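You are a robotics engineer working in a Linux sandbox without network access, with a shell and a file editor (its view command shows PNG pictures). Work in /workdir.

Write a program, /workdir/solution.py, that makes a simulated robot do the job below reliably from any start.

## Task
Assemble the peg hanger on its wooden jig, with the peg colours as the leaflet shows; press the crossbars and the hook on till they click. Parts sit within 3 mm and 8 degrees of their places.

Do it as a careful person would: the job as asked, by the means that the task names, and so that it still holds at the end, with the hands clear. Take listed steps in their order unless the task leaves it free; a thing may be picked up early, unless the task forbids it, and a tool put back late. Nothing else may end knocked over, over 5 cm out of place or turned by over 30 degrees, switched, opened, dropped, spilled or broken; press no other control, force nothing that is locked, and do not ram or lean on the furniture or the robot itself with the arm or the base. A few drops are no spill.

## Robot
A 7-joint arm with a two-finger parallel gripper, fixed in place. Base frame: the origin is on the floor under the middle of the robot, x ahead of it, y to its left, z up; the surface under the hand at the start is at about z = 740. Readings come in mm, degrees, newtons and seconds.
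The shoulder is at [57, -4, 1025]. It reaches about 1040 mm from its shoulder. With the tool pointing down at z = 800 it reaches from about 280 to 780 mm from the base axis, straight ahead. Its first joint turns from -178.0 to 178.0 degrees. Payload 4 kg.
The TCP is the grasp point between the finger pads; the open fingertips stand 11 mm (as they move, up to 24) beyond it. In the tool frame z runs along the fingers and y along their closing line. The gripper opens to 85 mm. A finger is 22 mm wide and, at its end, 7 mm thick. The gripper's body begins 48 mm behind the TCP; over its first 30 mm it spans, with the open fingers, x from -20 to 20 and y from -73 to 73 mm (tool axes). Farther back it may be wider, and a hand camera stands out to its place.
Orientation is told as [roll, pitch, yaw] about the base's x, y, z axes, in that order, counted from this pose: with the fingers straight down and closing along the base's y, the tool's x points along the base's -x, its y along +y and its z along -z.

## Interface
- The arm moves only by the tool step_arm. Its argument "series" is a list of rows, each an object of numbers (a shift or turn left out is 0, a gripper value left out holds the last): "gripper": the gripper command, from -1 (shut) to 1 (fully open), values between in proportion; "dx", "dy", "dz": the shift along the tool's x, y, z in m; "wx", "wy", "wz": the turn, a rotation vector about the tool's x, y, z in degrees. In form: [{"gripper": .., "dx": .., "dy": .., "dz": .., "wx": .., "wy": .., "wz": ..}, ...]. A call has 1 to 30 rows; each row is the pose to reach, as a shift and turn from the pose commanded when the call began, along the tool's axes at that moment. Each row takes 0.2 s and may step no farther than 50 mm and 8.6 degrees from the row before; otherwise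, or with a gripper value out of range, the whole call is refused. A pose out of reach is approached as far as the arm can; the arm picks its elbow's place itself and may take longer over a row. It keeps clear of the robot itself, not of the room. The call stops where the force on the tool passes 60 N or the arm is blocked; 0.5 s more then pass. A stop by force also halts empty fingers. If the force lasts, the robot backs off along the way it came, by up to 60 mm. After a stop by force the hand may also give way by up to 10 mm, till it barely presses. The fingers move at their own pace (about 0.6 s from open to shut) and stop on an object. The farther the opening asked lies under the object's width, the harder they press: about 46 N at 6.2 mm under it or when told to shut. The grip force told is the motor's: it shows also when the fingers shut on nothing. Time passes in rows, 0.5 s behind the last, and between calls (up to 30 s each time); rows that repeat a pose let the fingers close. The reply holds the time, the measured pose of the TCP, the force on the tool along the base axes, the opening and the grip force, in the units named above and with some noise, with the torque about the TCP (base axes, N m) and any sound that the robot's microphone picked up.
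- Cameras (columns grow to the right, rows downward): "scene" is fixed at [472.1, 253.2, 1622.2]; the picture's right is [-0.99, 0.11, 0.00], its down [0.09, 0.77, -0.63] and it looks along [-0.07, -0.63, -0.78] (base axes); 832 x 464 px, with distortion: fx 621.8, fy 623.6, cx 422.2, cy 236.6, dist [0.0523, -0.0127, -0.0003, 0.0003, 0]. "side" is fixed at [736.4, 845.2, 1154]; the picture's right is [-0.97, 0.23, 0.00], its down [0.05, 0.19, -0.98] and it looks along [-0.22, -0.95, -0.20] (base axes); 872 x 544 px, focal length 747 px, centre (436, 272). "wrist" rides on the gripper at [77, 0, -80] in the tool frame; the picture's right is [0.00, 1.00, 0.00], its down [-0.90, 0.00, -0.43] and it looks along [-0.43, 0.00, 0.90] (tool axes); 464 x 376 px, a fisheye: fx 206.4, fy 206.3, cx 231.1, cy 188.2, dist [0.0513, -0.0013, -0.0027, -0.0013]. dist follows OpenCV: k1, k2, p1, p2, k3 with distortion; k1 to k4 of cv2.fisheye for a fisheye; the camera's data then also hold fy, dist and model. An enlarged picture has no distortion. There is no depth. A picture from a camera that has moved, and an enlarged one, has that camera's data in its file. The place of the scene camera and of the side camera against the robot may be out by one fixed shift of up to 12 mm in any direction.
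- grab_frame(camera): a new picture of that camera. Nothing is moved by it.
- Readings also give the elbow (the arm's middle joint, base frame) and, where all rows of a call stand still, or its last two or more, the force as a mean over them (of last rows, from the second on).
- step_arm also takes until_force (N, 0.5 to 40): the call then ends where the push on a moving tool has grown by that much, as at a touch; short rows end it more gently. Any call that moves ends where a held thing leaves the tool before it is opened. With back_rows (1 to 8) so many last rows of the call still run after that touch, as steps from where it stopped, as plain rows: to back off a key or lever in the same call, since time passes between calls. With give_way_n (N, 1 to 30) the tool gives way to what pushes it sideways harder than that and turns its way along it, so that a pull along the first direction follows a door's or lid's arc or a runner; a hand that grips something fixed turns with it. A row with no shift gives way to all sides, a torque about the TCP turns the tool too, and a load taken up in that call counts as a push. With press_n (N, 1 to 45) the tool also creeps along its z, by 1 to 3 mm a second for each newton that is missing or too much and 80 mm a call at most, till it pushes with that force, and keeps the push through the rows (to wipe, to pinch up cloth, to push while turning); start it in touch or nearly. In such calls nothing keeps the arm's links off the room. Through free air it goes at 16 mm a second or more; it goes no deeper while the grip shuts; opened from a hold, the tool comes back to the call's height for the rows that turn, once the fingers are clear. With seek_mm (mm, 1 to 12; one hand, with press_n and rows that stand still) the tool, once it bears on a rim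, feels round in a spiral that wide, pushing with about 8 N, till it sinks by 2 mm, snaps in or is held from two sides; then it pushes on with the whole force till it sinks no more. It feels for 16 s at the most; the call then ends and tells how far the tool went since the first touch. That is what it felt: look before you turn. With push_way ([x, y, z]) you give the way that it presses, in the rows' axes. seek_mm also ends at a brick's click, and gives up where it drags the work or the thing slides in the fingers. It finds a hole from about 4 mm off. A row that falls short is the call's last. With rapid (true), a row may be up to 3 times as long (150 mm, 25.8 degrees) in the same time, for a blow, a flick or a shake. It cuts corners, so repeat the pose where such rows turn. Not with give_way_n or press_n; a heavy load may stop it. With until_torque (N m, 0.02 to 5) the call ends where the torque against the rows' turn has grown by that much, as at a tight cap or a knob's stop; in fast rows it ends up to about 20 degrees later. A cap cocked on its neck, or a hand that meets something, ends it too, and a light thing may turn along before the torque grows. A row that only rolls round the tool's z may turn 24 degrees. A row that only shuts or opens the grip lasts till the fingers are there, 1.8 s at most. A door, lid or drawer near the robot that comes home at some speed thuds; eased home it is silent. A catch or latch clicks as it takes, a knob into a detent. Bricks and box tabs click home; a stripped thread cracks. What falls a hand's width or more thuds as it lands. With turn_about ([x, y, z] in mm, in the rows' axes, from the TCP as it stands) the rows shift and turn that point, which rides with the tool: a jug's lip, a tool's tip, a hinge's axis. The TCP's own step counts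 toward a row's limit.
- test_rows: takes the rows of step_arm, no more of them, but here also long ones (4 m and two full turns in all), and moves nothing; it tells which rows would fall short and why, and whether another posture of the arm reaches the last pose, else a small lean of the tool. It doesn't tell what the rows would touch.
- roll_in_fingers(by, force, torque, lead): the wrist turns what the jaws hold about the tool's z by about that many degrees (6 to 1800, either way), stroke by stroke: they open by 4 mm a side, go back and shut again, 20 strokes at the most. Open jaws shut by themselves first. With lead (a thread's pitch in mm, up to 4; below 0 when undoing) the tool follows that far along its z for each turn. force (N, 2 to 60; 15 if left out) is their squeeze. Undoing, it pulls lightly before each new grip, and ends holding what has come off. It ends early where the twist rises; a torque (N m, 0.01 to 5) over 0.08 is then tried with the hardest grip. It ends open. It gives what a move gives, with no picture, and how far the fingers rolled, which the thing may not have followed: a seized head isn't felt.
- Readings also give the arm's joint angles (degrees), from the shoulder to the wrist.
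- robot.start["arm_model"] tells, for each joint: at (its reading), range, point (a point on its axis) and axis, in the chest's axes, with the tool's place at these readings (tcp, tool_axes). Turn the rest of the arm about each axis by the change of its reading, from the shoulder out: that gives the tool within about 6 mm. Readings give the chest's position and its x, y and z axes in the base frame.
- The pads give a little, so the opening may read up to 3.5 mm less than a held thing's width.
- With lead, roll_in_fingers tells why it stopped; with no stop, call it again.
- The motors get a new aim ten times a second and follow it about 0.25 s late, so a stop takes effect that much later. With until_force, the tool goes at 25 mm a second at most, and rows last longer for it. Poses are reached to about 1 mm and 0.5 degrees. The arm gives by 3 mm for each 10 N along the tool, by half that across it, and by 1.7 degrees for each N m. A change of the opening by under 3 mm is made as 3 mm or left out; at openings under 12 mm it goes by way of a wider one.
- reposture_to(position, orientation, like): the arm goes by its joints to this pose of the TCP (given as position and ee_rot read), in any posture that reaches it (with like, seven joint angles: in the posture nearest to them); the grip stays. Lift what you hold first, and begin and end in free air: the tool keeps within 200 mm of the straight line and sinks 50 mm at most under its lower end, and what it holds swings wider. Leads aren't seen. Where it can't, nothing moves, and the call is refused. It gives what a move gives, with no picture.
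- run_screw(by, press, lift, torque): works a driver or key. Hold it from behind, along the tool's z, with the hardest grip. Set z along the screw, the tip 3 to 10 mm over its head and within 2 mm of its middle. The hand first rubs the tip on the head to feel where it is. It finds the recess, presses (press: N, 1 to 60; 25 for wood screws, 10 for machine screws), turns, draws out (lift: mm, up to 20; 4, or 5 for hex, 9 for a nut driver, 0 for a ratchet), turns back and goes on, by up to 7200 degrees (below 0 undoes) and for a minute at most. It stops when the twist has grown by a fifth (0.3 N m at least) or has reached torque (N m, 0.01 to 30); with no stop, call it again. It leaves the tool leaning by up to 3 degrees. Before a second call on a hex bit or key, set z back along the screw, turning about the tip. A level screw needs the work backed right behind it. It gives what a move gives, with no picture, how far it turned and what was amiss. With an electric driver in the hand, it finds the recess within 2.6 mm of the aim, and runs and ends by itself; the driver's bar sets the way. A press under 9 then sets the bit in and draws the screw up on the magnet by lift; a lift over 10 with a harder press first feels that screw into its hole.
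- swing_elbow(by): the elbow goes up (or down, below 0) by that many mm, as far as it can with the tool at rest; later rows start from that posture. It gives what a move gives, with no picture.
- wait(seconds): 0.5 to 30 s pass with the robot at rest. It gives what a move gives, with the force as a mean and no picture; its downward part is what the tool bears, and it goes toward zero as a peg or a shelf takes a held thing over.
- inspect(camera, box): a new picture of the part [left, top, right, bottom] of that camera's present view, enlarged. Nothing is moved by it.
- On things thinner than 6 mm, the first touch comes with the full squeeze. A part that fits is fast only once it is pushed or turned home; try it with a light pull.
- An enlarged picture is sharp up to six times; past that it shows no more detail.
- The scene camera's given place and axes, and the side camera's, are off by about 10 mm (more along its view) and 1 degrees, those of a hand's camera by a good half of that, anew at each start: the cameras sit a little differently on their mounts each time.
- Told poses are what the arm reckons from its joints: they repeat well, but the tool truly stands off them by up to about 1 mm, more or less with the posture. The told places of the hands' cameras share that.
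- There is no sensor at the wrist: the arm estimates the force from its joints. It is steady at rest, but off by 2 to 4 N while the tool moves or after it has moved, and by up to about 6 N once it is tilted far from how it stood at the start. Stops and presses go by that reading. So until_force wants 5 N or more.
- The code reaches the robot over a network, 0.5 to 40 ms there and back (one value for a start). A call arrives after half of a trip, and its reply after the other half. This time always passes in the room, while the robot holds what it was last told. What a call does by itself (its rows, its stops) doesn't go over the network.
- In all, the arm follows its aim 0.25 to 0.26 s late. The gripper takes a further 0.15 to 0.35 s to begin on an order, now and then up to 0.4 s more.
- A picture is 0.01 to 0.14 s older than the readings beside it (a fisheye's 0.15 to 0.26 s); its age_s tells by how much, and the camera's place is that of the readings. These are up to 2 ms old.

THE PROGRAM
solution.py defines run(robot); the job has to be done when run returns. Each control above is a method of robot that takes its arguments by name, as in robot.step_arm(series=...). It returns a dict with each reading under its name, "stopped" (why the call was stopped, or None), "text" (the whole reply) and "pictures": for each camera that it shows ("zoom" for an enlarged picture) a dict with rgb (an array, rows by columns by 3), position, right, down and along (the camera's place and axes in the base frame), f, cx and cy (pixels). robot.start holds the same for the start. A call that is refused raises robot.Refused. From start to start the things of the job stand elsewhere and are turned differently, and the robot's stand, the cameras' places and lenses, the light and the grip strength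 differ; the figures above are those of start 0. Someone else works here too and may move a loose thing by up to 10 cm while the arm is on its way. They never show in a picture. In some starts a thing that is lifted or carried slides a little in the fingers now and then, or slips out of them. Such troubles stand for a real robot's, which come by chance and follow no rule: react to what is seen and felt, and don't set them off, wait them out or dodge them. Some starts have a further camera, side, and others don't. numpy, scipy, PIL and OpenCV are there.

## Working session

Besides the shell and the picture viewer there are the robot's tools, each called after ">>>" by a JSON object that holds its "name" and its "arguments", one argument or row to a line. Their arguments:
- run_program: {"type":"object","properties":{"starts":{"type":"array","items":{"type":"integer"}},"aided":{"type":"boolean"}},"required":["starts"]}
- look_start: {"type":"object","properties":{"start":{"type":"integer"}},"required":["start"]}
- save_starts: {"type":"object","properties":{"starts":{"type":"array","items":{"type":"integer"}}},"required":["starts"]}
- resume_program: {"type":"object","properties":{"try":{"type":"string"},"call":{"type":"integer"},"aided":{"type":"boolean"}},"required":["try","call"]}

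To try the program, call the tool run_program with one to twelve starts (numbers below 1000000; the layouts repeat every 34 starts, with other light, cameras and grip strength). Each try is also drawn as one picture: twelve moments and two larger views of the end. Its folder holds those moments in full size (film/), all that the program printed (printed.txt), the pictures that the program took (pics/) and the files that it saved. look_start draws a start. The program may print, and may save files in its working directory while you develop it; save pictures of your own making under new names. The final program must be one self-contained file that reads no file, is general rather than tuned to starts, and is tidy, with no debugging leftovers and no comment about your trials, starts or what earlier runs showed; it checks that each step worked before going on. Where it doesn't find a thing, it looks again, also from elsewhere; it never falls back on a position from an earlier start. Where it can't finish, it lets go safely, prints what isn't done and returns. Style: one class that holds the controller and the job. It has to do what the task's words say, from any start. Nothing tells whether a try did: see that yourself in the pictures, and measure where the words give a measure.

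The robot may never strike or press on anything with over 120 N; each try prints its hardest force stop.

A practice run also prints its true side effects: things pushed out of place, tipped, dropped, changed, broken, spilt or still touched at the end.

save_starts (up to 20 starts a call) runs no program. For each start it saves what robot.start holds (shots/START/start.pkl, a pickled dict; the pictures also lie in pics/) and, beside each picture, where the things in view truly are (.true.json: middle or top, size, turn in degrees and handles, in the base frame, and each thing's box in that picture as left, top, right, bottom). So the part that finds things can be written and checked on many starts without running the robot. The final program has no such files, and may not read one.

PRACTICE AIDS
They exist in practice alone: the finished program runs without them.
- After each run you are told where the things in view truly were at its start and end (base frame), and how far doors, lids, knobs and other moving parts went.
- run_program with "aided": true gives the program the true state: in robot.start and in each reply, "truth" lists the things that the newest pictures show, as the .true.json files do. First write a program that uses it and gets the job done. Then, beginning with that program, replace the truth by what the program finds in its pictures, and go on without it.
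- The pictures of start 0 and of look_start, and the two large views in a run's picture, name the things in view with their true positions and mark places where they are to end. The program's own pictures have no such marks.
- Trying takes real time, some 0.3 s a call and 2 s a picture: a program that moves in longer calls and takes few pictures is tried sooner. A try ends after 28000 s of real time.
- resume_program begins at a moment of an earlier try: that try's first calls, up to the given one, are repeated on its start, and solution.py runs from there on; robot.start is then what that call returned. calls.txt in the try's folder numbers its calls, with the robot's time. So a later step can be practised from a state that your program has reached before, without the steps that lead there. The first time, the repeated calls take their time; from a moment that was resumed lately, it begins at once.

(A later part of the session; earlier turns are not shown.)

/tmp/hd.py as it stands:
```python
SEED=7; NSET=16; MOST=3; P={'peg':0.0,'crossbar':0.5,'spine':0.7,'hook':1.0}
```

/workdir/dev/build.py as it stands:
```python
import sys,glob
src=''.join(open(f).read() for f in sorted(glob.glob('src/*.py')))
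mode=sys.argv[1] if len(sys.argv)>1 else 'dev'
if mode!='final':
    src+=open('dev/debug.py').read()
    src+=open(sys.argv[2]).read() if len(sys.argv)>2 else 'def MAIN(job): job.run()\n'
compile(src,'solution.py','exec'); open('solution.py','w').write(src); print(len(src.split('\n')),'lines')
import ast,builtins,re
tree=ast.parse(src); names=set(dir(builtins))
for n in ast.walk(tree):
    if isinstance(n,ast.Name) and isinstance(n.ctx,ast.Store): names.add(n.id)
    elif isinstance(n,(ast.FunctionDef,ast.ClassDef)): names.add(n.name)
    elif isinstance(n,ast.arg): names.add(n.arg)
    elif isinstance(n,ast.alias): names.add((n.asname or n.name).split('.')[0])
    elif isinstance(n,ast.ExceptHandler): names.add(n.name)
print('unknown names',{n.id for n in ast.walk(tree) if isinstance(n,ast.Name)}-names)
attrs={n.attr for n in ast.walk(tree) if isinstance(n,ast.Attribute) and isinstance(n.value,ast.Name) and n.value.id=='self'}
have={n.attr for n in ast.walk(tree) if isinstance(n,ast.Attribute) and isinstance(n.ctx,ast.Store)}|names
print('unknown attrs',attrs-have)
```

```bash
cd /workdir && echo "SEED=7; NSET=16; MOST=2; P={'peg':0.2,'crossbar':0.2,'spine':0.2,'hook':0.3}" > /tmp/hd.py; cat /tmp/hd.py dev/m_drops.py > /tmp/main.py; python dev/build.py dev /tmp/main.py; cat src/a_models.py
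```

```text
1944 lines
unknown names set()
unknown attrs set()
"""Assembles the peg hanger on its wooden jig.

The hand camera is calibrated on the jig, and every part is measured by fitting its outline to
the pictures: where it lies, how it sits in the fingers and where it has ended up.
Lengths are in mm, angles in degrees, poses are 4 x 4 matrices.
"""
import itertools
import re
from types import SimpleNamespace

import cv2
import numpy as np
from numpy.linalg import inv, norm
from scipy.ndimage import distance_transform_edt, gaussian_filter1d
from scipy.spatial.transform import Rotation

X, Y, Z = np.eye(3)


# ---------------------------------------------------------------------------------- geometry

def pose(at=(0, 0, 0), turn=(0, 0, 0)):
    """The pose with this origin and this rotation vector."""
    m = np.eye(4)
    m[:3, :3] = cv2.Rodrigues(np.radians(np.asarray(turn, float)))[0]
    m[:3, 3] = at
    return m


def frame(at, y, z):
    """The pose with this origin and z axis, and with its y axis as near to y as can be."""
    z = unit(z)
    x = unit(np.cross(y, z))
    m = pose(at)
    m[:3, :3] = np.column_stack([x, np.cross(z, x), z])
    return m


def unit(v):
    return np.asarray(v, float) / (norm(v) + 1e-12)


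def apply(m, points):
    return np.asarray(points, float) @ m[:3, :3].T + m[:3, 3]


def turn_of(m):
    return Rotation.from_matrix(m[:3, :3]).as_rotvec(degrees=True)


def nudged(m, step, pivot):
    """m shifted by step[:3] and turned by step[3:6] about the pivot."""
    return pose(pivot + step[:3], step[3:6]) @ pose(-pivot) @ m


def raised(m, height):
    return pose(Z * height) @ m


def backed(tool, distance):
    return tool @ pose(-Z * distance)


def upright(tool):
    return spun(tool[:3, 3], unit(np.cross(tool[:3, 2], -Z)) * slant(tool[:3, 2], -Z)) @ tool


def distance(a, b):
    return norm(a[:3, 3] - b[:3, 3])


def angle(a, b, about):
    return np.degrees(np.arctan2(np.cross(a, b) @ about, a @ b))


def slant(direction, reference=Z):
    return np.degrees(np.arccos(np.clip(direction @ reference, -1, 1)))


CORNERS = np.array(list(itertools.product((-1, 1), repeat=3)), float)


def block(x, y, z, bevel=0.0):
    """A box between these limits; a single number stands for plus and minus that much."""
    limits = np.array([(-v, v) if np.isscalar(v) else sorted(v) for v in (x, y, z)], float)
    half, place = np.diff(limits)[:, 0] / 2, pose(limits.mean(1))
    points = np.vstack([CORNERS * (half - bevel * (1 - axis)) for axis in (X, Y, Z)])
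    return SimpleNamespace(place=place, half=half, points=apply(place, np.unique(points, axis=0)))


def rod(start, end, radius, bevel=0.0):
    """A cylinder between two points of the xz plane."""
    start, end = np.array(start, float), np.array(end, float)
    place, reach = frame((start + end) / 2, Y, end - start), norm(end - start) / 2
    rings = {(radius, reach - bevel), (radius - bevel, reach)}
    points = [(r * np.cos(a), r * np.sin(a), side * h) for r, h in rings for side in (-1, 1)
              for a in np.radians(np.arange(0, 360, 15))]
    return SimpleNamespace(place=place, half=np.array([radius, radius, reach]),
                           points=apply(place, points))


def boxes(solids, m=np.eye(4), grow=0.0):
    """The solids' bounding boxes at pose m, a row each: middle, half sizes and the three axes."""
    rows = []
    for solid in solids:
        place = m @ solid.place
        rows.append(np.vstack([place[:3, 3], solid.half + grow, place[:3, :3].T]))
    return np.array(rows).reshape(-1, 5, 3)


NO_BOXES = boxes([])


def moved(m, rows):
    return np.concatenate([apply(m, rows[:, :1]), rows[:, 1:2], rows[:, 2:] @ m[:3, :3].T], 1)


def corners(rows):
    return rows[:, :1] + (CORNERS * rows[:, 1:2]) @ rows[:, 2:]


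def lowest(rows):
    return corners(rows)[..., 2].min()


def gap(first, second, most=25.0):
    """A lower bound of the distance between two sets of boxes; negative where they overlap."""
    spans = [np.einsum("ni,nij->nj", rows[:, 1], abs(rows[:, 2:])) for rows in (first, second)]
    apart = abs(first[:, None, 0] - second[None, :, 0]) - spans[0][:, None] - spans[1][None]
    i, j = np.nonzero(apart.max(2) < most)
    if not len(i):
        return most
    a, b = first[i], second[j]
    crossed = np.cross(a[:, 2:, None], b[:, None, 2:]).reshape(-1, 9, 3)
    axes = np.concatenate([a[:, 2:], b[:, 2:], crossed], 1)
    length = norm(axes, axis=2)
    room = abs(np.einsum("nkj,nj->nk", axes, a[:, 0] - b[:, 0]))
    for rows in (a, b):
        room -= np.einsum("nki,ni->nk", abs(axes @ rows[:, 2:].transpose(0, 2, 1)), rows[:, 1])
    room = np.where(length > 1e-3, room / np.maximum(length, 1e-3), -np.inf)
    return min(most, room.max(1).min())


def free_share(eye, points, rows):
    """For each point, the share of the way from the eye to it that lies before the first box."""
    shares = np.ones(len(points))
    for middle, half, axes in zip(rows[:, 0], rows[:, 1], rows[:, 2:]):
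        start, way = (axes @ (eye - middle))[:, None], axes @ (points - eye).T + 1e-9
        a, b = (-half[:, None] - start) / way, (half[:, None] - start) / way
        enter, leave = np.minimum(a, b).max(0), np.maximum(a, b).min(0)
        shares = np.where((enter < leave) & (enter > 0), np.minimum(shares, enter), shares)
    return shares


def grown(rows, margin):
    return rows + np.outer([0, 1, 0, 0, 0], np.full(3, margin))


def space(low, high, step=(2.5, 2.5, 4)):
    """A block of space, cut into cells."""
    return SimpleNamespace(origin=pose(low), step=np.array(step, float),
                           size=[int(n) + 1 for n in np.subtract(high, low) / step])


def plan_view(rows, area):
    """A map of the area, 1 where the boxes cover it and 0 elsewhere."""
    covered = np.zeros(area.size[1::-1], np.uint8)
    for box in corners(rows):
        cells = np.rint(apply(inv(area.origin), box)[:, :2] / area.step[:2]).astype(np.int32)
        cv2.fillConvexPoly(covered, cv2.convexHull(cells), 1)
    return covered


def shoved(points, walls, starts, ends, radius):
    """Foresees how a flat thing slides among walls when a round tip is led along each stroke.

    Places are cells of the map of the walls, written as complex numbers, and the thing is a set
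    of points. Gives its shift and its turn for each stroke, both zero where it would jam.
    """
    middle, inertia = points.mean(), points.var()
    down, right = distance_transform_edt(walls, return_indices=True)[1] - np.indices(walls.shape)
    shifts, turns, jammed = 0 * starts, 0 * starts.real, False
    for share in np.repeat(np.linspace(0, 1, 50), 3):
        arms = np.exp(1j * turns)[:, None] * (points - middle)
        spots = middle + shifts[:, None] + arms
        away = spots - (starts + share * (ends - starts))[:, None] + 1e-6
        pushes = looked_up(right + 1j * down, spots) + away * np.maximum(radius / abs(away) - 1, 0)
        hardest = np.arange(len(starts)), abs(pushes).argmax(1)
        push = pushes[hardest] + 1e-9
        moment = (arms[hardest].conj() * push).imag
        give = 1 / (1 + (moment / abs(push)) ** 2 / inertia)
        shifts, turns = shifts + give * push, turns + give * moment / inertia
        jammed |= abs(push) > 2.3
    return shifts * ~jammed, np.degrees(turns) * ~jammed


def looked_up(image, places):
    cells = np.rint([places.imag, places.real]).astype(int)
    return image[tuple(np.clip(cells, 0, len(image) - 1))]


# ---------------------------------------------------------------------------------- the robot

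TOOL_DOWN = np.diag([-1.0, 1, -1, 1])
MOUNT = frame((77, 0, -80), (-0.9029, 0, -0.4299), (-0.4299, 0, 0.9029))
HOME = pose((0, 190, 330), Z * 90) @ TOOL_DOWN
LOOKOUT = pose((400, 0, 330), Z * 180) @ TOOL_DOWN @ pose(turn=Y * 25)
UPPER_ARM, FOREARM, HAND_LENGTH = 421.0, 314.5, 309.5
PAD_WIDTH = 22.0
TABLE_HEIGHT = 740.0
HOVER, REACH_IN, RELEASE = 70.0, 110.0, 8.0
TRIES, SETBACKS, STROKES = 10, 30, 3000
TILTS = (0, 4, -4, 10, -10, 20, -20, 32, -32, 42, -42, 48, -48, 54, -54, 60, -60)
LEANS = (0, -8, 8, -16, 16, -26, 26, -40, 40, -58, 58, -74, 74)
SQUARE = [(0, 0)]
TWISTED = [(skew, lean) for skew in (0, -15, 15, -30, 30) for lean in (0, -4, 4, -10, 10, -18, 18)]


def tip_reach(opening):
    """How far the fingertips stand beyond the TCP."""
    return np.sqrt(57.15 ** 2 - (opening / 2 - 5.5) ** 2) - 33.1


def finger_boxes(opening):
    tip, face = tip_reach(opening), opening / 2
    solids = [block(20, max(68, min(face + 46, 73)), (-82, -48))]
    for side in (-1, 1):
        for width, inner, outer, near, far in ((11, 0, 7.5, 0, 38), (8, 7.5, 14.5, 6, 40),
                                               (19.5, 0.5, 31, 38, 58), (19.5, 0.5, 46, 52, 72)):
            limits = side * (face + inner), side * min(face + outer, 73)
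            solids.append(block(width, limits, (tip - far, tip - near)))
    return boxes(solids)


HAND_BOXES = boxes([block(22, 46, (-105, -80)), block(41, 41, (-250, -102)),
                    block(58, 58, (-360, -250)), block((-58, -30), 18, (-124, -80)),
                    block((50, 107), 21, (-124, -79)), block((39, 90), 48, (-169, -139))])


# ---------------------------------------------------------------------------------- the things

def shape(name, colour, solids, on=(), off=(), rests=(), variants=(), sites=(), **traits):
    """What is known of a kind of thing.

    on and off are points that do and don't show its colour, rests the ways that it comes to lie,
    variants the poses that look alike from afar, and sites the places where it can be gripped.
    rims are points on the edges of its holes, each paired with a point inside the hole.
    entry and drop are the heights over its seat at which it enters and is let go. Fingertips
    that are straddle apart can press on it at the height of its shoulder.
    """
    points = np.vstack([solid.points for solid in solids])
    kind = SimpleNamespace(name=name, colour=colour, solids=solids, points=points,
                           boxes=boxes(solids), middle=(points.min(0) + points.max(0)) / 2,
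                           on=np.array(on, float), off=np.array(off, float), sites=sites,
                           rests=[pose(turn=turn) for turn in rests or [(0, 0, 0)]],
                           variants=[np.eye(4), *variants], likes=[np.eye(4), pose(turn=Z * 180)],
                           rims=np.zeros((0, 2, 3)), top_edges_only=False, clicks=False,
                           small=False, drop=0.0, push=0.0, riders=())
    vars(kind).update(traits)
    return kind


def site(at, across, width, depth, cost=0.0, spare=10.0, most_tilt=90):
    """A grip about a point: the closing line, and how far the pads reach down past the point."""
    return SimpleNamespace(at=np.array(at, float), across=unit(across), width=width, depth=depth,
                           cost=cost, opening=width + spare, most_tilt=most_tilt)


def gripping(kind, m, grip):
    """The tool pose for a grip on a thing at m.

    A grip is a site taken from above, on a long part square to its length, and either way round.
    The hand may be tilted about the closing line and, in a tight place, be askew or lean sideways.
    """
    site, tilt = grip.site, np.radians(max(abs(grip.tilt), 0.01))
    sign = -1 if grip.tilt < 0 else 1
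    down = -Z if kind.small else m[2, 0] * m[:3, 0] - Z
    tool = frame(apply(m, site.at), m[:3, :3] @ site.across * grip.side, down)
    rise = max(0, (site.opening / 2 + 7.5) * np.sin(np.radians(abs(grip.lean))) - 0.5)
    tool = tool @ pose(-Z * rise, Z * grip.skew) @ pose(turn=X * grip.lean)
    chord = min(site.depth / (np.sin(tilt) * np.cos(tilt)), PAD_WIDTH / np.cos(tilt))
    corner = (-sign * (chord / 2 - site.depth * np.tan(tilt)), 0, site.depth)
    return (tool @ pose(corner, Y * grip.tilt)
            @ pose((sign * PAD_WIDTH / 2, 0, -tip_reach(site.width))))


def held_by(tool, m, site):
    """The pose in the tool's frame that a thing at m takes when the pads shut on the site."""
    m = inv(tool) @ m
    at, across = apply(m, site.at), m[:3, :3] @ site.across
    across *= np.sign(across[1])
    return pose(-Y * at[1]) @ spun(at, unit(np.cross(across, Y)) * slant(across, Y)) @ m


def rested(kind, m, floor):
    """The pose nearest to m in which the thing lies on a floor of that height."""
    up = min((m[:3, :3] @ rest[2, :3] for rest in kind.rests), key=slant)
    m = spun(apply(m, kind.middle), unit(np.cross(up, Z)) * slant(up)) @ m
    return raised(m, floor - apply(m, kind.points)[:, 2].min())


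def spun(about, turn):
    return pose(about, turn) @ pose(-np.array(about, float))


def grid(xs, ys, zs):
    return list(itertools.product(xs, ys, zs))


BAR_PLACES = (75, 0, -75)
PEG_PLACES = (-68, -33, 33, 68)
CRADLE_FLOOR, SPINE_HEIGHT, BAR_HEIGHT, PEG_SHANK = 70.0, 10.0, 8.0, 57.0
BAR_REACH, POST = 85.0, 50.0
PAST_UPRIGHT = spun(X * -BAR_REACH, Y * -66) @ spun(Z * BAR_HEIGHT / 2, Y * 180)

JIG = shape(
    "jig", "wood",
    [block(125.8, 60, (8, 8.1))]
    + [block((x - 7.9, x + 7.9), (y - 4.9, y + 4.9), (8, 80), 0.5)
       for x in BAR_PLACES for y in (-50.5, 50.5)]
    + [block((side * 98.6, side * 119.2), 12.4, (8, 77.8)) for side in (-1, 1)],
    on=grid(range(-115, 116, 46), (-52, 0, 52), [8]),
    off=grid(range(-115, 116, 46), (-72, 72), [8]) + grid((-140, 140), (-45, 0, 45), [8]))
JIG_BOXES = np.vstack([JIG.boxes[1:7], boxes(
    [block(126, 60, (0, 8)), block(11.5, 83, (0, 4.5))]
    + [block((side * 98.5, side * 119.3), 12.5, (8, CRADLE_FLOOR)) for side in (-1, 1)]
    + [block((side * 98.5, side * 119.3), (edge * 8.3, edge * 12.5), (8, 78))
       for side in (-1, 1) for edge in (-1, 1)])])

TABLE, HANGER = boxes([block(900, 900, (-50, 0))]), boxes([block(125, 90, (0, 100))])

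SOCKETS = grid((-60, -20, 20, 60), (-40, 0, 40), [6])
RACK = shape(
    "rack", "pegs", [block((x - 8, x + 8), (y - 6, y + 6), (63, 72), 0.6) for x, y, _ in SOCKETS],
    on=[(x, y, 70) for x, y, _ in SOCKETS], off=grid((-40, 0, 40), (-20, 20), [70]))
RACK_BOXES = boxes([block(80, (-100, 60), (0, 6)), block(2.2, (-86.2, -81.8), (6, 18))]
                   + [block((x - 9, x + 9), (y - 8, y + 8), (6, 31)) for x, y, _ in SOCKETS])

LEAFLET = shape(
    "leaflet", "white", [block(210, (-0.1, 0), (0, 305))],
    on=grid(np.linspace(-205, 205, 15), [0], [4.6]),
    off=grid(range(-200, 201, 50), [7], [0.6]) + grid((-216, -221, 216, 221), [0], [4.6]),
    rests=[(30, 0, 0)], middle=np.zeros(3))
PANEL_MIDDLE, PANEL_SCALE = np.array([-101, 0, 45]), 0.41

SPINE = shape(
    "spine", "teal",
    [block(115, 8, (0, SPINE_HEIGHT), 0.3), rod((0, 0, 17), (0, 0, 29), 2, 0.6)]
    + [block((x - 3, x + 3), 5, (9, 17.5), 0.6) for x in BAR_PLACES],
    on=grid(np.linspace(-110, 110, 12), [0], [8]),
    off=grid(range(-100, 101, 50), (-16, 16), [8]) + grid((-123, 123), (-3, 0, 3), [8]),
    rests=[(0, 0, 0), (90, 0, 0), (-90, 0, 0)],
    top_edges_only=True, entry=8.0,
    variants=[spun((0, 0, 7), X * roll) for roll in (90, -90)],
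    sites=[site((x, 0, 5), Y, 16, 3, abs(x) / 8) for x in (0, -25, 25, -45, 45, -75, 75)]
    + [site((x, 0, 5), Z, SPINE_HEIGHT, 3, abs(x) / 8) for x in (-25, 25, -50, 50, -100, 100)])

CROSSBAR = shape(
    "crossbar", "white", [block(85, 9.5, (0, BAR_HEIGHT))],
    on=grid((-80, 80, -56, 56, -46, 46, -21, 21, -12, 12), [0], [7]),
    off=grid(range(-70, 71, 35), (-16, 16), [7]) + grid((-92, 92, *PEG_PLACES), [0], [7]),
    rims=np.array([[(x + side * (half - inset), y, BAR_HEIGHT) for inset in (0, 1)]
                   for x, half in [(0, 6), *zip(PEG_PLACES, [4.6] * 4)]
                   for side in (-1, 1) for y in np.linspace(-3, 3, 6)]),
    rests=[(0, 0, 0), (90, 0, 0), (-90, 0, 0)],
    variants=[spun(Z * 4, X * roll) for roll in (30, -30, 90)],
    top_edges_only=True, entry=19.0, clicks=True, push=28.0, straddle=18.0, shoulder=BAR_HEIGHT,
    sites=[site((x, 0, 4), Y, 19, 2, abs(x) / 2) for x in (0, -20, 20, -50, 50, -74, 74, -82, 82)]
    + [site((x, 0, 4), Z, BAR_HEIGHT, 2, abs(x) / 2) for x in (0, -50, 50, -80, 80)])


def peg_shape(colour):
    shank = block(5.2, 4, (0, PEG_SHANK + 1))
    shank.points = np.array(grid((-5.2, 5.2), (-4, 4), (6, PEG_SHANK + 1))
                            + grid((-3.1, 3.1), (-4, 4), [0]))
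    return shape(
        colour + " peg", colour, [block(8, 6, (PEG_SHANK, 66), 0.7), shank],
        on=grid([0], [0], (62, 30, 54, 46, 20, 10, 38)),
        off=grid((-14, 14), [0], [62]) + grid([0], (-13, 13), [62]) + [Z * 73, Z * -6],
        rests=[(0, 0, 0), (-88, 0, 0), (0, 87, 0), (88, 0, 0), (0, -87, 0)], small=True,
        entry=PEG_SHANK, drop=20.0, straddle=0.0, shoulder=66.0,
        variants=[spun((0, 0, 33), Z * turn) for turn in (90, 45, -45)]
        + [spun((0, 0, 33), 180 * unit(axis)) for axis in (X, X + Y)],
        sites=[site(Z * 61.5, Y, 12, 14.5, 0, 9, 20), site(Z * 61.5, X, 16, 14.5, 10, 9, 20),
               site(Z * 61.5, Y, 12, 6.5, 22, 9), site(Z * 61.5, X, 16, 4.5, 24, 9),
               site(Z * 61.5, Y, 12, 2.5, 35, 9, 20), site(Z * 33, Z, 66, 3, 60, 10, 10)]
        + [site(Z * z, across, width, 3, 40, 12, 32) for z in (12, 26, 40)
           for across, width in ((Y, 8), (X, 10.4))])


RING, RING_RADIUS, WIRE_RADIUS = Z * 51.5, 18.0, 3.0


def ring_ray(degrees):
    return X * np.sin(np.radians(degrees)) + Z * np.cos(np.radians(degrees))


WIRE = [Z * 17, Z * 27] + [RING + RING_RADIUS * ring_ray(a) for a in np.linspace(-115, 110, 8)]
HOOK = shape(
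    "hook", "teal",
    [rod((0, 0, 0), (0, 0, 18), 8, 0.3)]
    + [rod(a, b, WIRE_RADIUS) for a, b in zip(WIRE, WIRE[1:])],
    on=[Z * 9, WIRE[5], Z * 3, Z * 15, (WIRE[1] + WIRE[2]) / 2] + WIRE[1:],
    off=[RING, RING + 8 * Z, RING - 8 * X, Z * -7, Z * 80, (13, 0, 29), (-14, 0, 23)],
    rests=[(0, 0, 0), (95, 0, 0), (-95, 0, 0)], likes=[np.eye(4)], entry=11.0, clicks=True,
    small=True, push=48.0,
    sites=[site(Z * 10, X, 16, 6), site(Z * 17, X, 16, 7, 2), site(Z * 24, Y, 6, 4.5, 0, 16)]
    + [site((0, y, 10), X, 16, 3, 25 + 12 * abs(y), 8, 10) for y in (0, -1.5, 1.5)]
    + [site(RING + 15.6 * ring_ray(a), ring_ray(a), 11, depth, 50 - 4 * depth, 8, 32)
       for a in range(-75, 76, 15) for depth in (2.6, 3.4, 4.2)]
    + [site(RING + aside * ring_ray(a - 90), ring_ray(a), 41, 4, 70, 11, 4)
       for a in (65, 80, 95, 110) for aside in (-9, -5, 0, 5, 9)])
PEGS = {colour: peg_shape(colour) for colour in ("red", "yellow", "blue")}
PARTS = {kind.name: (kind, count) for kind, count
         in [(CROSSBAR, 3), (SPINE, 1), (HOOK, 1)] + [(peg, 4) for peg in PEGS.values()]}


def hanger_shape(spine, riders):
    """The spine with the parts that ride on it; pegs slide up when it is set on the table."""
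    kind = SimpleNamespace(**vars(SPINE))
    kind.riders, kind.likes, kind.variants = riders, [np.eye(4)], [np.eye(4)]
    kind.rests, kind.sites = SPINE.rests[:1], [site((x, 0, 5), Y, 16, 3) for x in (-37.5, 37.5)]
    kind.on = np.array(grid((-108, 108, -95, 95, -52, 52, -38, 38, -24, 24), [0], [8]), float)
    kind.off = np.array(grid((-100, -38, 38, 100), (-16, 16), [8]) + grid((-123, 123), [0], [8]))
    for rider in riders:
        m = inv(spine.pose) @ rider.pose
        if rider.kind.drop:
            kind.boxes = np.vstack([kind.boxes, boxes([block(12, 10, (0, 66 - m[2, 3]))], m)])
        else:
            kind.boxes = np.vstack([kind.boxes, moved(m, rider.kind.boxes)])
            kind.points = np.vstack([kind.points, apply(m, rider.kind.points)])
    return kind


# How far a pose may be off, in shifts and turns, for a thing that lies flat and for any other.
RESTING, LOOSE, ROUGH = (4, 4, 0.05, 0.1, 0.1, 5), (3, 3, 2, 5, 5, 5), (10, 10, 8, 0.01, 0.01, 3)
SEATED, IN_JIG = (0.5, 0.5, 3, 1, 1, 3), (1.5, 1.5, 0.05, 0.1, 0.1, 0.6)
IN_FINGERS, SLID = (0.7, 0.5, 2, 0.5, 0.8, 0.7), (4, 0.5, 4, 2, 8, 2)
GAUGED, STANDING = (0.7, 0.5, 0.03, 0.3, 0.3, 0.7), (1, 1, 0.05, 1, 1, 3)


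def new_thing(kind, m, spread):
    return SimpleNamespace(kind=kind, pose=m, spread=spread, seated=False)


def new_step(kind, seat, on):
    return SimpleNamespace(kind=kind, seat=seat, on=on, thing=None, tries=0)


def cheapest_first(options):
    return sorted(options, key=lambda option: option.cost)


def middle_of(thing):
    return apply(thing.pose, thing.kind.middle)


def room_to_hanger(thing):
    return gap(moved(thing.pose, thing.kind.boxes), HANGER)


def white_balance(rgb):
    """The gains that take out colour cast and dimness, if the brightest thing in view is white."""
    pixels = rgb.reshape(-1, 3)
    pixels = pixels[pixels.max(1) < 250]
    level = pixels.min(1)
    white = np.median(pixels[level >= np.percentile(level, 92)], axis=0)
    tint, gain = white.mean() / white, 195 / white.mean()
    return np.float32(np.clip(tint, 0.8, 1.25) * np.clip(gain, 0.9, 2))


def colour_map(rgb, colour):
    """How much each pixel looks like that colour, from 0 to 1."""
    if colour == "pegs":
        return np.max([colour_map(rgb, name) for name in PEGS], axis=0)
    r, g, b = cv2.split(cv2.GaussianBlur(rgb, (0, 0), 0.7))
    top = np.maximum(np.maximum(r, g), b) + 12
    if colour in ("white", "grey"):
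        low = np.minimum(np.minimum(r, g), b)
        level = low / max(np.percentile(low, 99), 150)
        return np.clip((level - 0.35) / (0.45 if colour == "white" else 0.15), 0, 1)
    if colour == "wood":
        return np.clip((g - b - abs(r + b - 2 * g) / 2 - 8) / 20, 0, 1)
    lead, low, high = {
        "teal": (np.minimum(g, b) - r - abs(g - b), 0.12, 0.36),
        "red": (r - np.maximum(g, b) - 1.5 * abs(g - b), 0.08, 0.26),
        "yellow": (g - b - 1.3 * abs(r - g), 0.04, 0.18),
        "blue": (b - np.maximum(r, g), 0.08, 0.26),
        "brown": (r - b, 0.10, 0.22)}[colour]
    return np.clip((lead / top - low) / (high - low), 0, 1)


class Trouble(Exception):
    """A step did not go as planned."""
```

>>> {"name": "run_program", "arguments": {
  "starts": [400,402,403,404,405,406,407,408]
}}

```text
start 400: the program ran to its end; ended at 881 s after 493 calls; force stops 0; side effects: none; picture: runs/064_start400/film.png
truly, at the start (base frame, mm): hanger spine middle [676.0, -101.0, 754.0], turned 131.0 degrees; red peg middle [237.0, -449.0, 779.0], turned -135.0 degrees; red peg middle [237.0, -392.0, 779.0], turned -135.0 degrees; red peg middle [209.0, -534.0, 779.0], turned -135.0 degrees; red peg middle [209.0, -477.0, 779.0], turned -135.0 degrees; yellow peg middle [152.0, -477.0, 779.0], turned -135.0 degrees; yellow peg middle [293.0, -449.0, 779.0], turned -135.0 degrees; yellow peg middle [209.0, -421.0, 779.0], turned -135.0 degrees; yellow peg middle [237.0, -506.0, 779.0], turned -135.0 degrees; blue peg middle [265.0, -477.0, 779.0], turned -135.0 degrees; blue peg middle [180.0, -449.0, 779.0], turned -135.0 degrees; blue peg middle [265.0, -421.0, 779.0], turned -135.0 degrees; blue peg middle [180.0, -506.0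, 779.0], turned -135.0 degrees; white crossbar middle [533.0, -195.0, 744.0], turned -130.0 degrees; white crossbar middle [374.0, -190.0, 744.0], turned 137.0 degrees; white crossbar middle [598.0, -94.0, 744.0], turned -139.0 degrees
truly, at the end (base frame, mm): hanger spine middle [431.0, -326.0, 824.0], turned -135.0 degrees; red peg middle [533.0, -321.0, 805.0], turned -135.0 degrees; red peg middle [436.0, -225.0, 805.0], turned -135.0 degrees; red peg middle [461.0, -249.0, 805.0], turned -135.0 degrees; red peg middle [507.0, -296.0, 805.0], turned -135.0 degrees; yellow peg middle [408.0, -303.0, 805.0], turned -135.0 degrees; yellow peg middle [479.0, -374.0, 805.0], turned -135.0 degrees; yellow peg middle [383.0, -278.0, 805.0], turned -135.0 degrees; yellow peg middle [454.0, -349.0, 805.0], turned -134.0 degrees; blue peg middle [401.0, -402.0, 805.0], turned -135.0 degrees; blue peg middle [355.0, -355.0, 805.0], turned -135.0 degrees; blue peg middle [426.0, -427.0, 805.0], turned -134.0 degrees; blue peg middle [330.0, -331.0, 805.0], turned -135.0 degrees; white crossbar middle [431.0, -326.0, 824.0], turned -135.0 degrees; white crossbar middle [378.0, -379.0, 824.0], turned -135.0 degrees; white crossbar middle [484.0, -273.0, 824.0], turned -135.0 degrees
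TESTDROP crossbar [5 100 112]
the arm was stopped on its way (test)
the fingers have missed the crossbar
The hanger is assembled.
calls 493 cpu 78 clock 880.9

start 402: the program ran to its end; ended at 1722 s after 806 calls; force stops 0; side effects: none; picture: runs/064_start402/film.png
truly, at the start (base frame, mm): hanger spine middle [776.0, -345.0, 754.0], turned -40.0 degrees; red peg middle [272.0, -626.0, 779.0], turned -135.0 degrees; red peg middle [272.0, -569.0, 779.0], turned -135.0 degrees; red peg middle [244.0, -711.0, 779.0], turned -135.0 degrees; red peg middle [244.0, -654.0, 779.0], turned -135.0 degrees; yellow peg middle [187.0, -654.0, 779.0], turned -135.0 degrees; yellow peg middle [329.0, -626.0, 779.0], turned -135.0 degrees; yellow peg middle [244.0, -598.0, 779.0], turned -135.0 degrees; yellow peg middle [272.0, -682.0, 779.0], turned -135.0 degrees; blue peg middle [301.0, -654.0, 779.0], turned -135.0 degrees; blue peg middle [216.0, -626.0, 779.0], turned -135.0 degrees; blue peg middle [301.0, -598.0, 779.0], turned -135.0 degrees; blue peg middle [216.0, -682.0, 779.0], turned -135.0 degrees; white crossbar middle [589.0, -382.0, 744.0], turned -149.0 degrees; white crossbar middle [385.0, -422.0, 744.0], turned 128.0 degrees; white crossbar middle [618.0, -276.0, 744.0], turned -133.0 degrees
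truly, at the end (base frame, mm): hanger spine middle [467.0, -503.0, 824.0], turned -135.0 degrees; red peg middle [543.0, -473.0, 805.0], turned -135.0 degrees; red peg middle [568.0, -498.0, 805.0], turned -135.0 degrees; red peg middle [496.0, -426.0, 805.0], turned -137.0 degrees; red peg middle [472.0, -401.0, 805.0], turned 45.0 degrees; yellow peg middle [443.0, -480.0, 805.0], turned -134.0 degrees; yellow peg middle [515.0, -550.0, 805.0], turned -134.0 degrees; yellow peg middle [491.0, -525.0, 805.0], turned -135.0 degrees; yellow peg middle [419.0, -454.0, 805.0], turned -134.0 degrees; blue peg middle [391.0, -532.0, 805.0], turned -136.0 degrees; blue peg middle [437.0, -579.0, 805.0], turned 45.0 degrees; blue peg middle [462.0, -603.0, 805.0], turned -135.0 degrees; blue peg middle [284.0, -605.0, 751.0], turned 50.0 degrees; white crossbar middle [414.0, -556.0, 824.0], turned -135.0 degrees; white crossbar middle [520.0, -449.0, 824.0], turned 45.0 degrees; white crossbar middle [467.0, -503.0, 824.0], turned -135.0 degrees
TESTDROP red peg [75 50 114]
the arm was stopped on its way (test)
TESTDROP blue peg [-185 58 114]
the arm was stopped on its way (test)
there is no way to take the blue peg
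there is no way to take the blue peg
there is no way to take the blue peg
there is no way to take the blue peg
there is no way to take the blue peg
there is no way to take the blue peg
there is no way to take the blue peg
there is no way to take the blue peg
there is no way to take the blue peg
Not done: blue peg
calls 806 cpu 533 clock 1721.8

start 403: the program ran to its end; ended at 1196 s after 647 calls; force stops 0; side effects: none; picture: runs/064_start403/film.png
truly, at the start (base frame, mm): hanger spine middle [750.0, -187.0, 754.0], turned -52.0 degrees; red peg middle [343.0, -555.0, 779.0], turned -135.0 degrees; red peg middle [343.0, -498.0, 779.0], turned -135.0 degrees; red peg middle [315.0, -640.0, 779.0], turned -135.0 degrees; red peg middle [315.0, -583.0, 779.0], turned -135.0 degrees; yellow peg middle [258.0, -583.0, 779.0], turned -135.0 degrees; yellow peg middle [400.0, -555.0, 779.0], turned -135.0 degrees; yellow peg middle [315.0, -527.0, 779.0], turned -135.0 degrees; yellow peg middle [343.0, -612.0, 779.0], turned -135.0 degrees; blue peg middle [371.0, -583.0, 779.0], turned -135.0 degrees; blue peg middle [287.0, -555.0, 779.0], turned -135.0 degrees; blue peg middle [371.0, -527.0, 779.0], turned -135.0 degrees; blue peg middle [287.0, -612.0, 779.0], turned -135.0 degrees; white crossbar middle [639.0, -274.0, 744.0], turned -135.0 degrees; white crossbar middle [692.0, -251.0, 744.0], turned -133.0 degrees; white crossbar middle [732.0, -237.0, 744.0], turned -135.0 degrees
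truly, at the end (base frame, mm): hanger spine middle [538.0, -432.0, 824.0], turned -135.0 degrees; red peg middle [614.0, -401.0, 805.0], turned -135.0 degrees; red peg middle [639.0, -426.0, 805.0], turned -135.0 degrees; red peg middle [542.0, -330.0, 805.0], turned -135.0 degrees; red peg middle [568.0, -355.0, 805.0], turned -135.0 degrees; yellow peg middle [490.0, -383.0, 805.0], turned -135.0 degrees; yellow peg middle [586.0, -479.0, 805.0], turned -135.0 degrees; yellow peg middle [561.0, -455.0, 805.0], turned -135.0 degrees; yellow peg middle [515.0, -408.0, 805.0], turned -135.0 degrees; blue peg middle [509.0, -508.0, 805.0], turned -135.0 degrees; blue peg middle [462.0, -462.0, 805.0], turned -135.0 degrees; blue peg middle [534.0, -533.0, 805.0], turned -135.0 degrees; blue peg middle [437.0, -437.0, 805.0], turned -135.0 degrees; white crossbar middle [591.0, -378.0, 824.0], turned -135.0 degrees; white crossbar middle [538.0, -432.0, 824.0], turned -135.0 degrees; white crossbar middle [485.0, -485.0, 824.0], turned -135.0 degrees
TESTDROP crossbar [182 40 114]
the arm was stopped on its way (test)
TESTDROP hook [13 4 115]
the arm was stopped on its way (test)
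the arm was stopped on its way (stopped in row 5: the held thing left the tool; the commanded pose is now the measured one)
the arm was stopped on its way (stopped in row 4: the held thing left the tool; the commanded pose is now the measured one)
The hanger is assembled.
calls 647 cpu 132 clock 1196.4

start 404: the program ran to its end; ended at 1874 s after 1012 calls; force stops 0; side effects: none; picture: runs/064_start404/film.png
truly, at the start (base frame, mm): hanger spine middle [598.0, -219.0, 754.0], turned -33.0 degrees; red peg middle [202.0, -626.0, 779.0], turned -135.0 degrees; red peg middle [202.0, -569.0, 779.0], turned -135.0 degrees; red peg middle [174.0, -711.0, 779.0], turned -135.0 degrees; red peg middle [174.0, -654.0, 779.0], turned -135.0 degrees; yellow peg middle [117.0, -654.0, 779.0], turned -135.0 degrees; yellow peg middle [258.0, -626.0, 779.0], turned -135.0 degrees; yellow peg middle [173.0, -597.0, 779.0], turned -135.0 degrees; yellow peg middle [202.0, -682.0, 779.0], turned -135.0 degrees; blue peg middle [230.0, -654.0, 779.0], turned -135.0 degrees; blue peg middle [145.0, -626.0, 779.0], turned -135.0 degrees; blue peg middle [230.0, -597.0, 779.0], turned -135.0 degrees; blue peg middle [145.0, -682.0, 779.0], turned -135.0 degrees; white crossbar middle [545.0, -361.0, 744.0], turned -117.0 degrees; white crossbar middle [430.0, -285.0, 744.0], turned 148.0 degrees; white crossbar middle [591.0, -307.0, 744.0], turned -135.0 degrees
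truly, at the end (base frame, mm): hanger spine middle [396.0, -503.0, 824.0], turned -135.0 degrees; red peg middle [472.0, -473.0, 805.0], turned 45.0 degrees; red peg middle [497.0, -498.0, 805.0], turned -134.0 degrees; red peg middle [401.0, -401.0, 805.0], turned -135.0 degrees; red peg middle [426.0, -426.0, 805.0], turned -134.0 degrees; yellow peg middle [373.0, -479.0, 805.0], turned -135.0 degrees; yellow peg middle [420.0, -526.0, 805.0], turned -135.0 degrees; yellow peg middle [444.0, -551.0, 805.0], turned -135.0 degrees; yellow peg middle [348.0, -455.0, 805.0], turned -135.0 degrees; blue peg middle [367.0, -579.0, 805.0], turned -135.0 degrees; blue peg middle [319.0, -533.0, 805.0], turned -134.0 degrees; blue peg middle [392.0, -603.0, 805.0], turned 47.0 degrees; blue peg middle [295.0, -508.0, 805.0], turned -135.0 degrees; white crossbar middle [396.0, -503.0, 824.0], turned -135.0 degrees; white crossbar middle [343.0, -556.0, 824.0], turned -134.0 degrees; white crossbar middle [449.0, -450.0, 824.0], turned -135.0 degrees
TESTDROP crossbar [117 54 115]
the arm was stopped on its way (test)
there is no way to take the crossbar
the arm was stopped on its way (stopped in row 1: the held thing left the tool; the commanded pose is now the measured one)
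the crossbar does not click with this face up
TESTDROP red peg [75 -50 104]
the arm was stopped on its way (test)
the fingers have missed the red peg
the fingers have missed the red peg
the arm was stopped on its way (stopped in row 4: the held thing left the tool; the commanded pose is now the measured one)
the red peg is out of sight
The hanger is assembled.
calls 1012 cpu 237 clock 1873.6

start 405: the program ran to its end; ended at 1088 s after 597 calls; force stops 0; side effects: none; picture: runs/064_start405/film.png
truly, at the start (base frame, mm): hanger spine middle [709.0, -301.0, 754.0], turned -34.0 degrees; red peg middle [237.0, -590.0, 779.0], turned -135.0 degrees; red peg middle [237.0, -534.0, 779.0], turned -135.0 degrees; red peg middle [209.0, -675.0, 779.0], turned -135.0 degrees; red peg middle [209.0, -619.0, 779.0], turned -135.0 degrees; yellow peg middle [152.0, -619.0, 779.0], turned -135.0 degrees; yellow peg middle [294.0, -590.0, 779.0], turned -135.0 degrees; yellow peg middle [209.0, -562.0, 779.0], turned -135.0 degrees; yellow peg middle [237.0, -647.0, 779.0], turned -135.0 degrees; blue peg middle [265.0, -619.0, 779.0], turned -135.0 degrees; blue peg middle [181.0, -590.0, 779.0], turned -135.0 degrees; blue peg middle [265.0, -562.0, 779.0], turned -135.0 degrees; blue peg middle [181.0, -647.0, 779.0], turned -135.0 degrees; white crossbar middle [525.0, -343.0, 744.0], turned -141.0 degrees; white crossbar middle [563.0, -284.0, 744.0], turned -137.0 degrees; white crossbar middle [328.0, -407.0, 744.0], turned -40.0 degrees
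truly, at the end (base frame, mm): hanger spine middle [432.0, -467.0, 824.0], turned -135.0 degrees; red peg middle [508.0, -437.0, 805.0], turned -135.0 degrees; red peg middle [533.0, -462.0, 805.0], turned -135.0 degrees; red peg middle [436.0, -366.0, 805.0], turned -135.0 degrees; red peg middle [462.0, -390.0, 805.0], turned -135.0 degrees; yellow peg middle [383.0, -419.0, 805.0], turned -135.0 degrees; yellow peg middle [480.0, -514.0, 805.0], turned -135.0 degrees; yellow peg middle [455.0, -490.0, 805.0], turned -135.0 degrees; yellow peg middle [408.0, -443.0, 805.0], turned -135.0 degrees; blue peg middle [427.0, -568.0, 805.0], turned -138.0 degrees; blue peg middle [402.0, -544.0, 805.0], turned -135.0 degrees; blue peg middle [331.0, -472.0, 805.0], turned 45.0 degrees; blue peg middle [355.0, -497.0, 805.0], turned -135.0 degrees; white crossbar middle [432.0, -467.0, 824.0], turned -135.0 degrees; white crossbar middle [379.0, -520.0, 824.0], turned -135.0 degrees; white crossbar middle [485.0, -414.0, 824.0], turned -135.0 degrees
TESTDROP crossbar [38 5 115]
the arm was stopped on its way (test)
TESTDROP blue peg [-75 -50 104]
the arm was stopped on its way (test)
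The hanger is assembled.
calls 597 cpu 107 clock 1087.7

start 406: the program ran to its end; ended at 1819 s after 1012 calls; force stops 0; side effects: none; picture: runs/064_start406/film.png
truly, at the start (base frame, mm): hanger spine middle [683.0, -235.0, 754.0], turned -49.0 degrees; red peg middle [272.0, -626.0, 779.0], turned -135.0 degrees; red peg middle [272.0, -569.0, 779.0], turned -135.0 degrees; red peg middle [244.0, -711.0, 779.0], turned -135.0 degrees; red peg middle [244.0, -654.0, 779.0], turned -135.0 degrees; yellow peg middle [188.0, -654.0, 779.0], turned -135.0 degrees; yellow peg middle [329.0, -626.0, 779.0], turned -135.0 degrees; yellow peg middle [244.0, -597.0, 779.0], turned -135.0 degrees; yellow peg middle [273.0, -682.0, 779.0], turned -135.0 degrees; blue peg middle [301.0, -654.0, 779.0], turned -135.0 degrees; blue peg middle [216.0, -626.0, 779.0], turned -135.0 degrees; blue peg middle [301.0, -597.0, 779.0], turned -135.0 degrees; blue peg middle [216.0, -682.0, 779.0], turned -135.0 degrees; white crossbar middle [571.0, -384.0, 744.0], turned -126.0 degrees; white crossbar middle [615.0, -350.0, 744.0], turned -138.0 degrees; white crossbar middle [653.0, -272.0, 744.0], turned -139.0 degrees
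truly, at the end (base frame, mm): hanger spine middle [431.0, -427.0, 785.0], turned -134.0 degrees; red peg middle [510.0, -399.0, 791.0], turned -134.0 degrees; red peg middle [502.0, -436.0, 814.0], turned 17.0 degrees; red peg middle [442.0, -328.0, 771.0], turned -135.0 degrees; red peg middle [468.0, -353.0, 772.0], turned -133.0 degrees; yellow peg middle [188.0, -654.0, 779.0], turned -135.0 degrees; yellow peg middle [440.0, -511.0, 756.0], turned -92.0 degrees; yellow peg middle [551.0, -316.0, 773.0], turned 45.0 degrees; yellow peg middle [273.0, -682.0, 779.0], turned -135.0 degrees; blue peg middle [301.0, -654.0, 779.0], turned -135.0 degrees; blue peg middle [566.0, -358.0, 773.0], turned -135.0 degrees; blue peg middle [594.0, -273.0, 773.0], turned -135.0 degrees; blue peg middle [216.0, -682.0, 779.0], turned -135.0 degrees; white crossbar middle [482.0, -374.0, 799.0], turned -134.0 degrees; white crossbar middle [380.0, -480.0, 771.0], turned -134.0 degrees; white crossbar middle [431.0, -427.0, 785.0], turned -134.0 degrees
TESTDROP red peg [-115 30 114]
the arm was stopped on its way (test)
the red peg is not where it should be
TESTDROP yellow peg [-74 -26 114]
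the arm was stopped on its way (test)
there is no way to take the yellow peg
there is no way to take the spine
there is no way to take the yellow peg
there is no way to take the spine
there is no way to take the yellow peg
there is no way to take the spine
there is no way to take the spine
there is no way to take the yellow peg
there is no way to take the spine
the spine cannot be made out in the fingers
there is no room for the spine
there is no room for the spine
there is no room for the spine
Not done: yellow peg, yellow peg, yellow peg, yellow peg, blue peg, blue peg, blue peg, blue peg, hook
there is no room for the spine
calls 1012 cpu 360 clock 1818.8

start 407: the program ran to its end; ended at 2368 s after 1316 calls; force stops 0; side effects: none; picture: runs/064_start407/film.png
truly, at the start (base frame, mm): hanger spine middle [732.0, -237.0, 754.0], turned -45.0 degrees; red peg middle [308.0, -590.0, 779.0], turned -135.0 degrees; red peg middle [308.0, -534.0, 779.0], turned -135.0 degrees; red peg middle [280.0, -675.0, 779.0], turned -135.0 degrees; red peg middle [280.0, -619.0, 779.0], turned -135.0 degrees; yellow peg middle [223.0, -619.0, 779.0], turned -135.0 degrees; yellow peg middle [364.0, -590.0, 779.0], turned -135.0 degrees; yellow peg middle [280.0, -562.0, 779.0], turned -135.0 degrees; yellow peg middle [308.0, -647.0, 779.0], turned -135.0 degrees; blue peg middle [336.0, -619.0, 779.0], turned -135.0 degrees; blue peg middle [251.0, -590.0, 779.0], turned -135.0 degrees; blue peg middle [336.0, -562.0, 779.0], turned -135.0 degrees; blue peg middle [251.0, -647.0, 779.0], turned -135.0 degrees; white crossbar middle [571.0, -312.0, 744.0], turned 37.0 degrees; white crossbar middle [761.0, -218.0, 744.0], turned 46.0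 degrees; white crossbar middle [710.0, -297.0, 744.0], turned -137.0 degrees
truly, at the end (base frame, mm): hanger spine middle [502.0, -467.0, 824.0], turned -135.0 degrees; red peg middle [578.0, -437.0, 805.0], turned -135.0 degrees; red peg middle [603.0, -461.0, 805.0], turned -135.0 degrees; red peg middle [507.0, -366.0, 805.0], turned -135.0 degrees; red peg middle [532.0, -391.0, 805.0], turned -135.0 degrees; yellow peg middle [479.0, -443.0, 805.0], turned -135.0 degrees; yellow peg middle [550.0, -515.0, 805.0], turned -134.0 degrees; yellow peg middle [525.0, -490.0, 805.0], turned -135.0 degrees; yellow peg middle [454.0, -419.0, 805.0], turned -135.0 degrees; blue peg middle [497.0, -568.0, 805.0], turned -135.0 degrees; blue peg middle [433.0, -495.0, 756.0], turned -175.0 degrees; blue peg middle [473.0, -543.0, 805.0], turned 43.0 degrees; blue peg middle [573.0, -295.0, 773.0], turned -135.0 degrees; white crossbar middle [555.0, -414.0, 824.0], turned 45.0 degrees; white crossbar middle [449.0, -520.0, 824.0], turned 45.0 degrees; white crossbar middle [502.0, -467.0, 824.0], turned -135.0 degrees
the arm was stopped on its way (stopped in row 6: the held thing left the tool; the commanded pose is now the measured one)
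TESTDROP blue peg [-75 50 114]
the arm was stopped on its way (test)
the blue peg is out of sight
there is no way to take the spine
there is no way to take the blue peg
there is no way to take the spine
there is no way to take the blue peg
there is no way to take the spine
there is no way to take the spine
there is no way to take the blue peg
there is no way to take the spine
there is no way to take the blue peg
there is no way to take the spine
there is no way to take the blue peg
there is no way to take the spine
the arm was stopped on its way (stopped in row 6: the held thing left the tool; the commanded pose is now the measured one)
Not done: blue peg, blue peg, hook
calls 1316 cpu 452 clock 2367.8

start 408: the program ran to its end; ended at 1150 s after 623 calls; force stops 0; side effects: none; picture: runs/064_start408/film.png
truly, at the start (base frame, mm): hanger spine middle [721.0, -228.0, 754.0], turned 172.0 degrees; red peg middle [202.0, -555.0, 779.0], turned -135.0 degrees; red peg middle [202.0, -498.0, 779.0], turned -135.0 degrees; red peg middle [173.0, -640.0, 779.0], turned -135.0 degrees; red peg middle [173.0, -583.0, 779.0], turned -135.0 degrees; yellow peg middle [117.0, -583.0, 779.0], turned -135.0 degrees; yellow peg middle [258.0, -555.0, 779.0], turned -135.0 degrees; yellow peg middle [173.0, -527.0, 779.0], turned -135.0 degrees; yellow peg middle [202.0, -612.0, 779.0], turned -135.0 degrees; blue peg middle [230.0, -583.0, 779.0], turned -135.0 degrees; blue peg middle [145.0, -555.0, 779.0], turned -135.0 degrees; blue peg middle [230.0, -527.0, 779.0], turned -135.0 degrees; blue peg middle [145.0, -612.0, 779.0], turned -135.0 degrees; white crossbar middle [339.0, -333.0, 744.0], turned -34.0 degrees; white crossbar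 middle [493.0, -238.0, 744.0], turned -155.0 degrees; white crossbar middle [598.0, -254.0, 744.0], turned -135.0 degrees
truly, at the end (base frame, mm): hanger spine middle [397.0, -432.0, 824.0], turned 45.0 degrees; red peg middle [473.0, -401.0, 805.0], turned -136.0 degrees; red peg middle [497.0, -427.0, 805.0], turned -136.0 degrees; red peg middle [402.0, -330.0, 805.0], turned -138.0 degrees; red peg middle [426.0, -355.0, 805.0], turned -135.0 degrees; yellow peg middle [349.0, -384.0, 805.0], turned 45.0 degrees; yellow peg middle [445.0, -479.0, 805.0], turned -135.0 degrees; yellow peg middle [420.0, -455.0, 805.0], turned -135.0 degrees; yellow peg middle [373.0, -408.0, 805.0], turned -135.0 degrees; blue peg middle [367.0, -508.0, 805.0], turned -135.0 degrees; blue peg middle [321.0, -461.0, 805.0], turned -135.0 degrees; blue peg middle [392.0, -533.0, 805.0], turned -135.0 degrees; blue peg middle [295.0, -437.0, 805.0], turned -135.0 degrees; white crossbar middle [450.0, -378.0, 824.0], turned 45.0 degrees; white crossbar middle [344.0, -485.0, 824.0], turned -135.0 degrees; white crossbar middle [397.0, -432.0, 824.0], turned -135.0 degrees
TESTDROP crossbar [45 29 115]
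the arm was stopped on its way (test)
the fingers have missed the crossbar
TESTDROP yellow peg [-267 85 114]
the arm was stopped on its way (test)
The hanger is assembled.
calls 623 cpu 235 clock 1149.5
```

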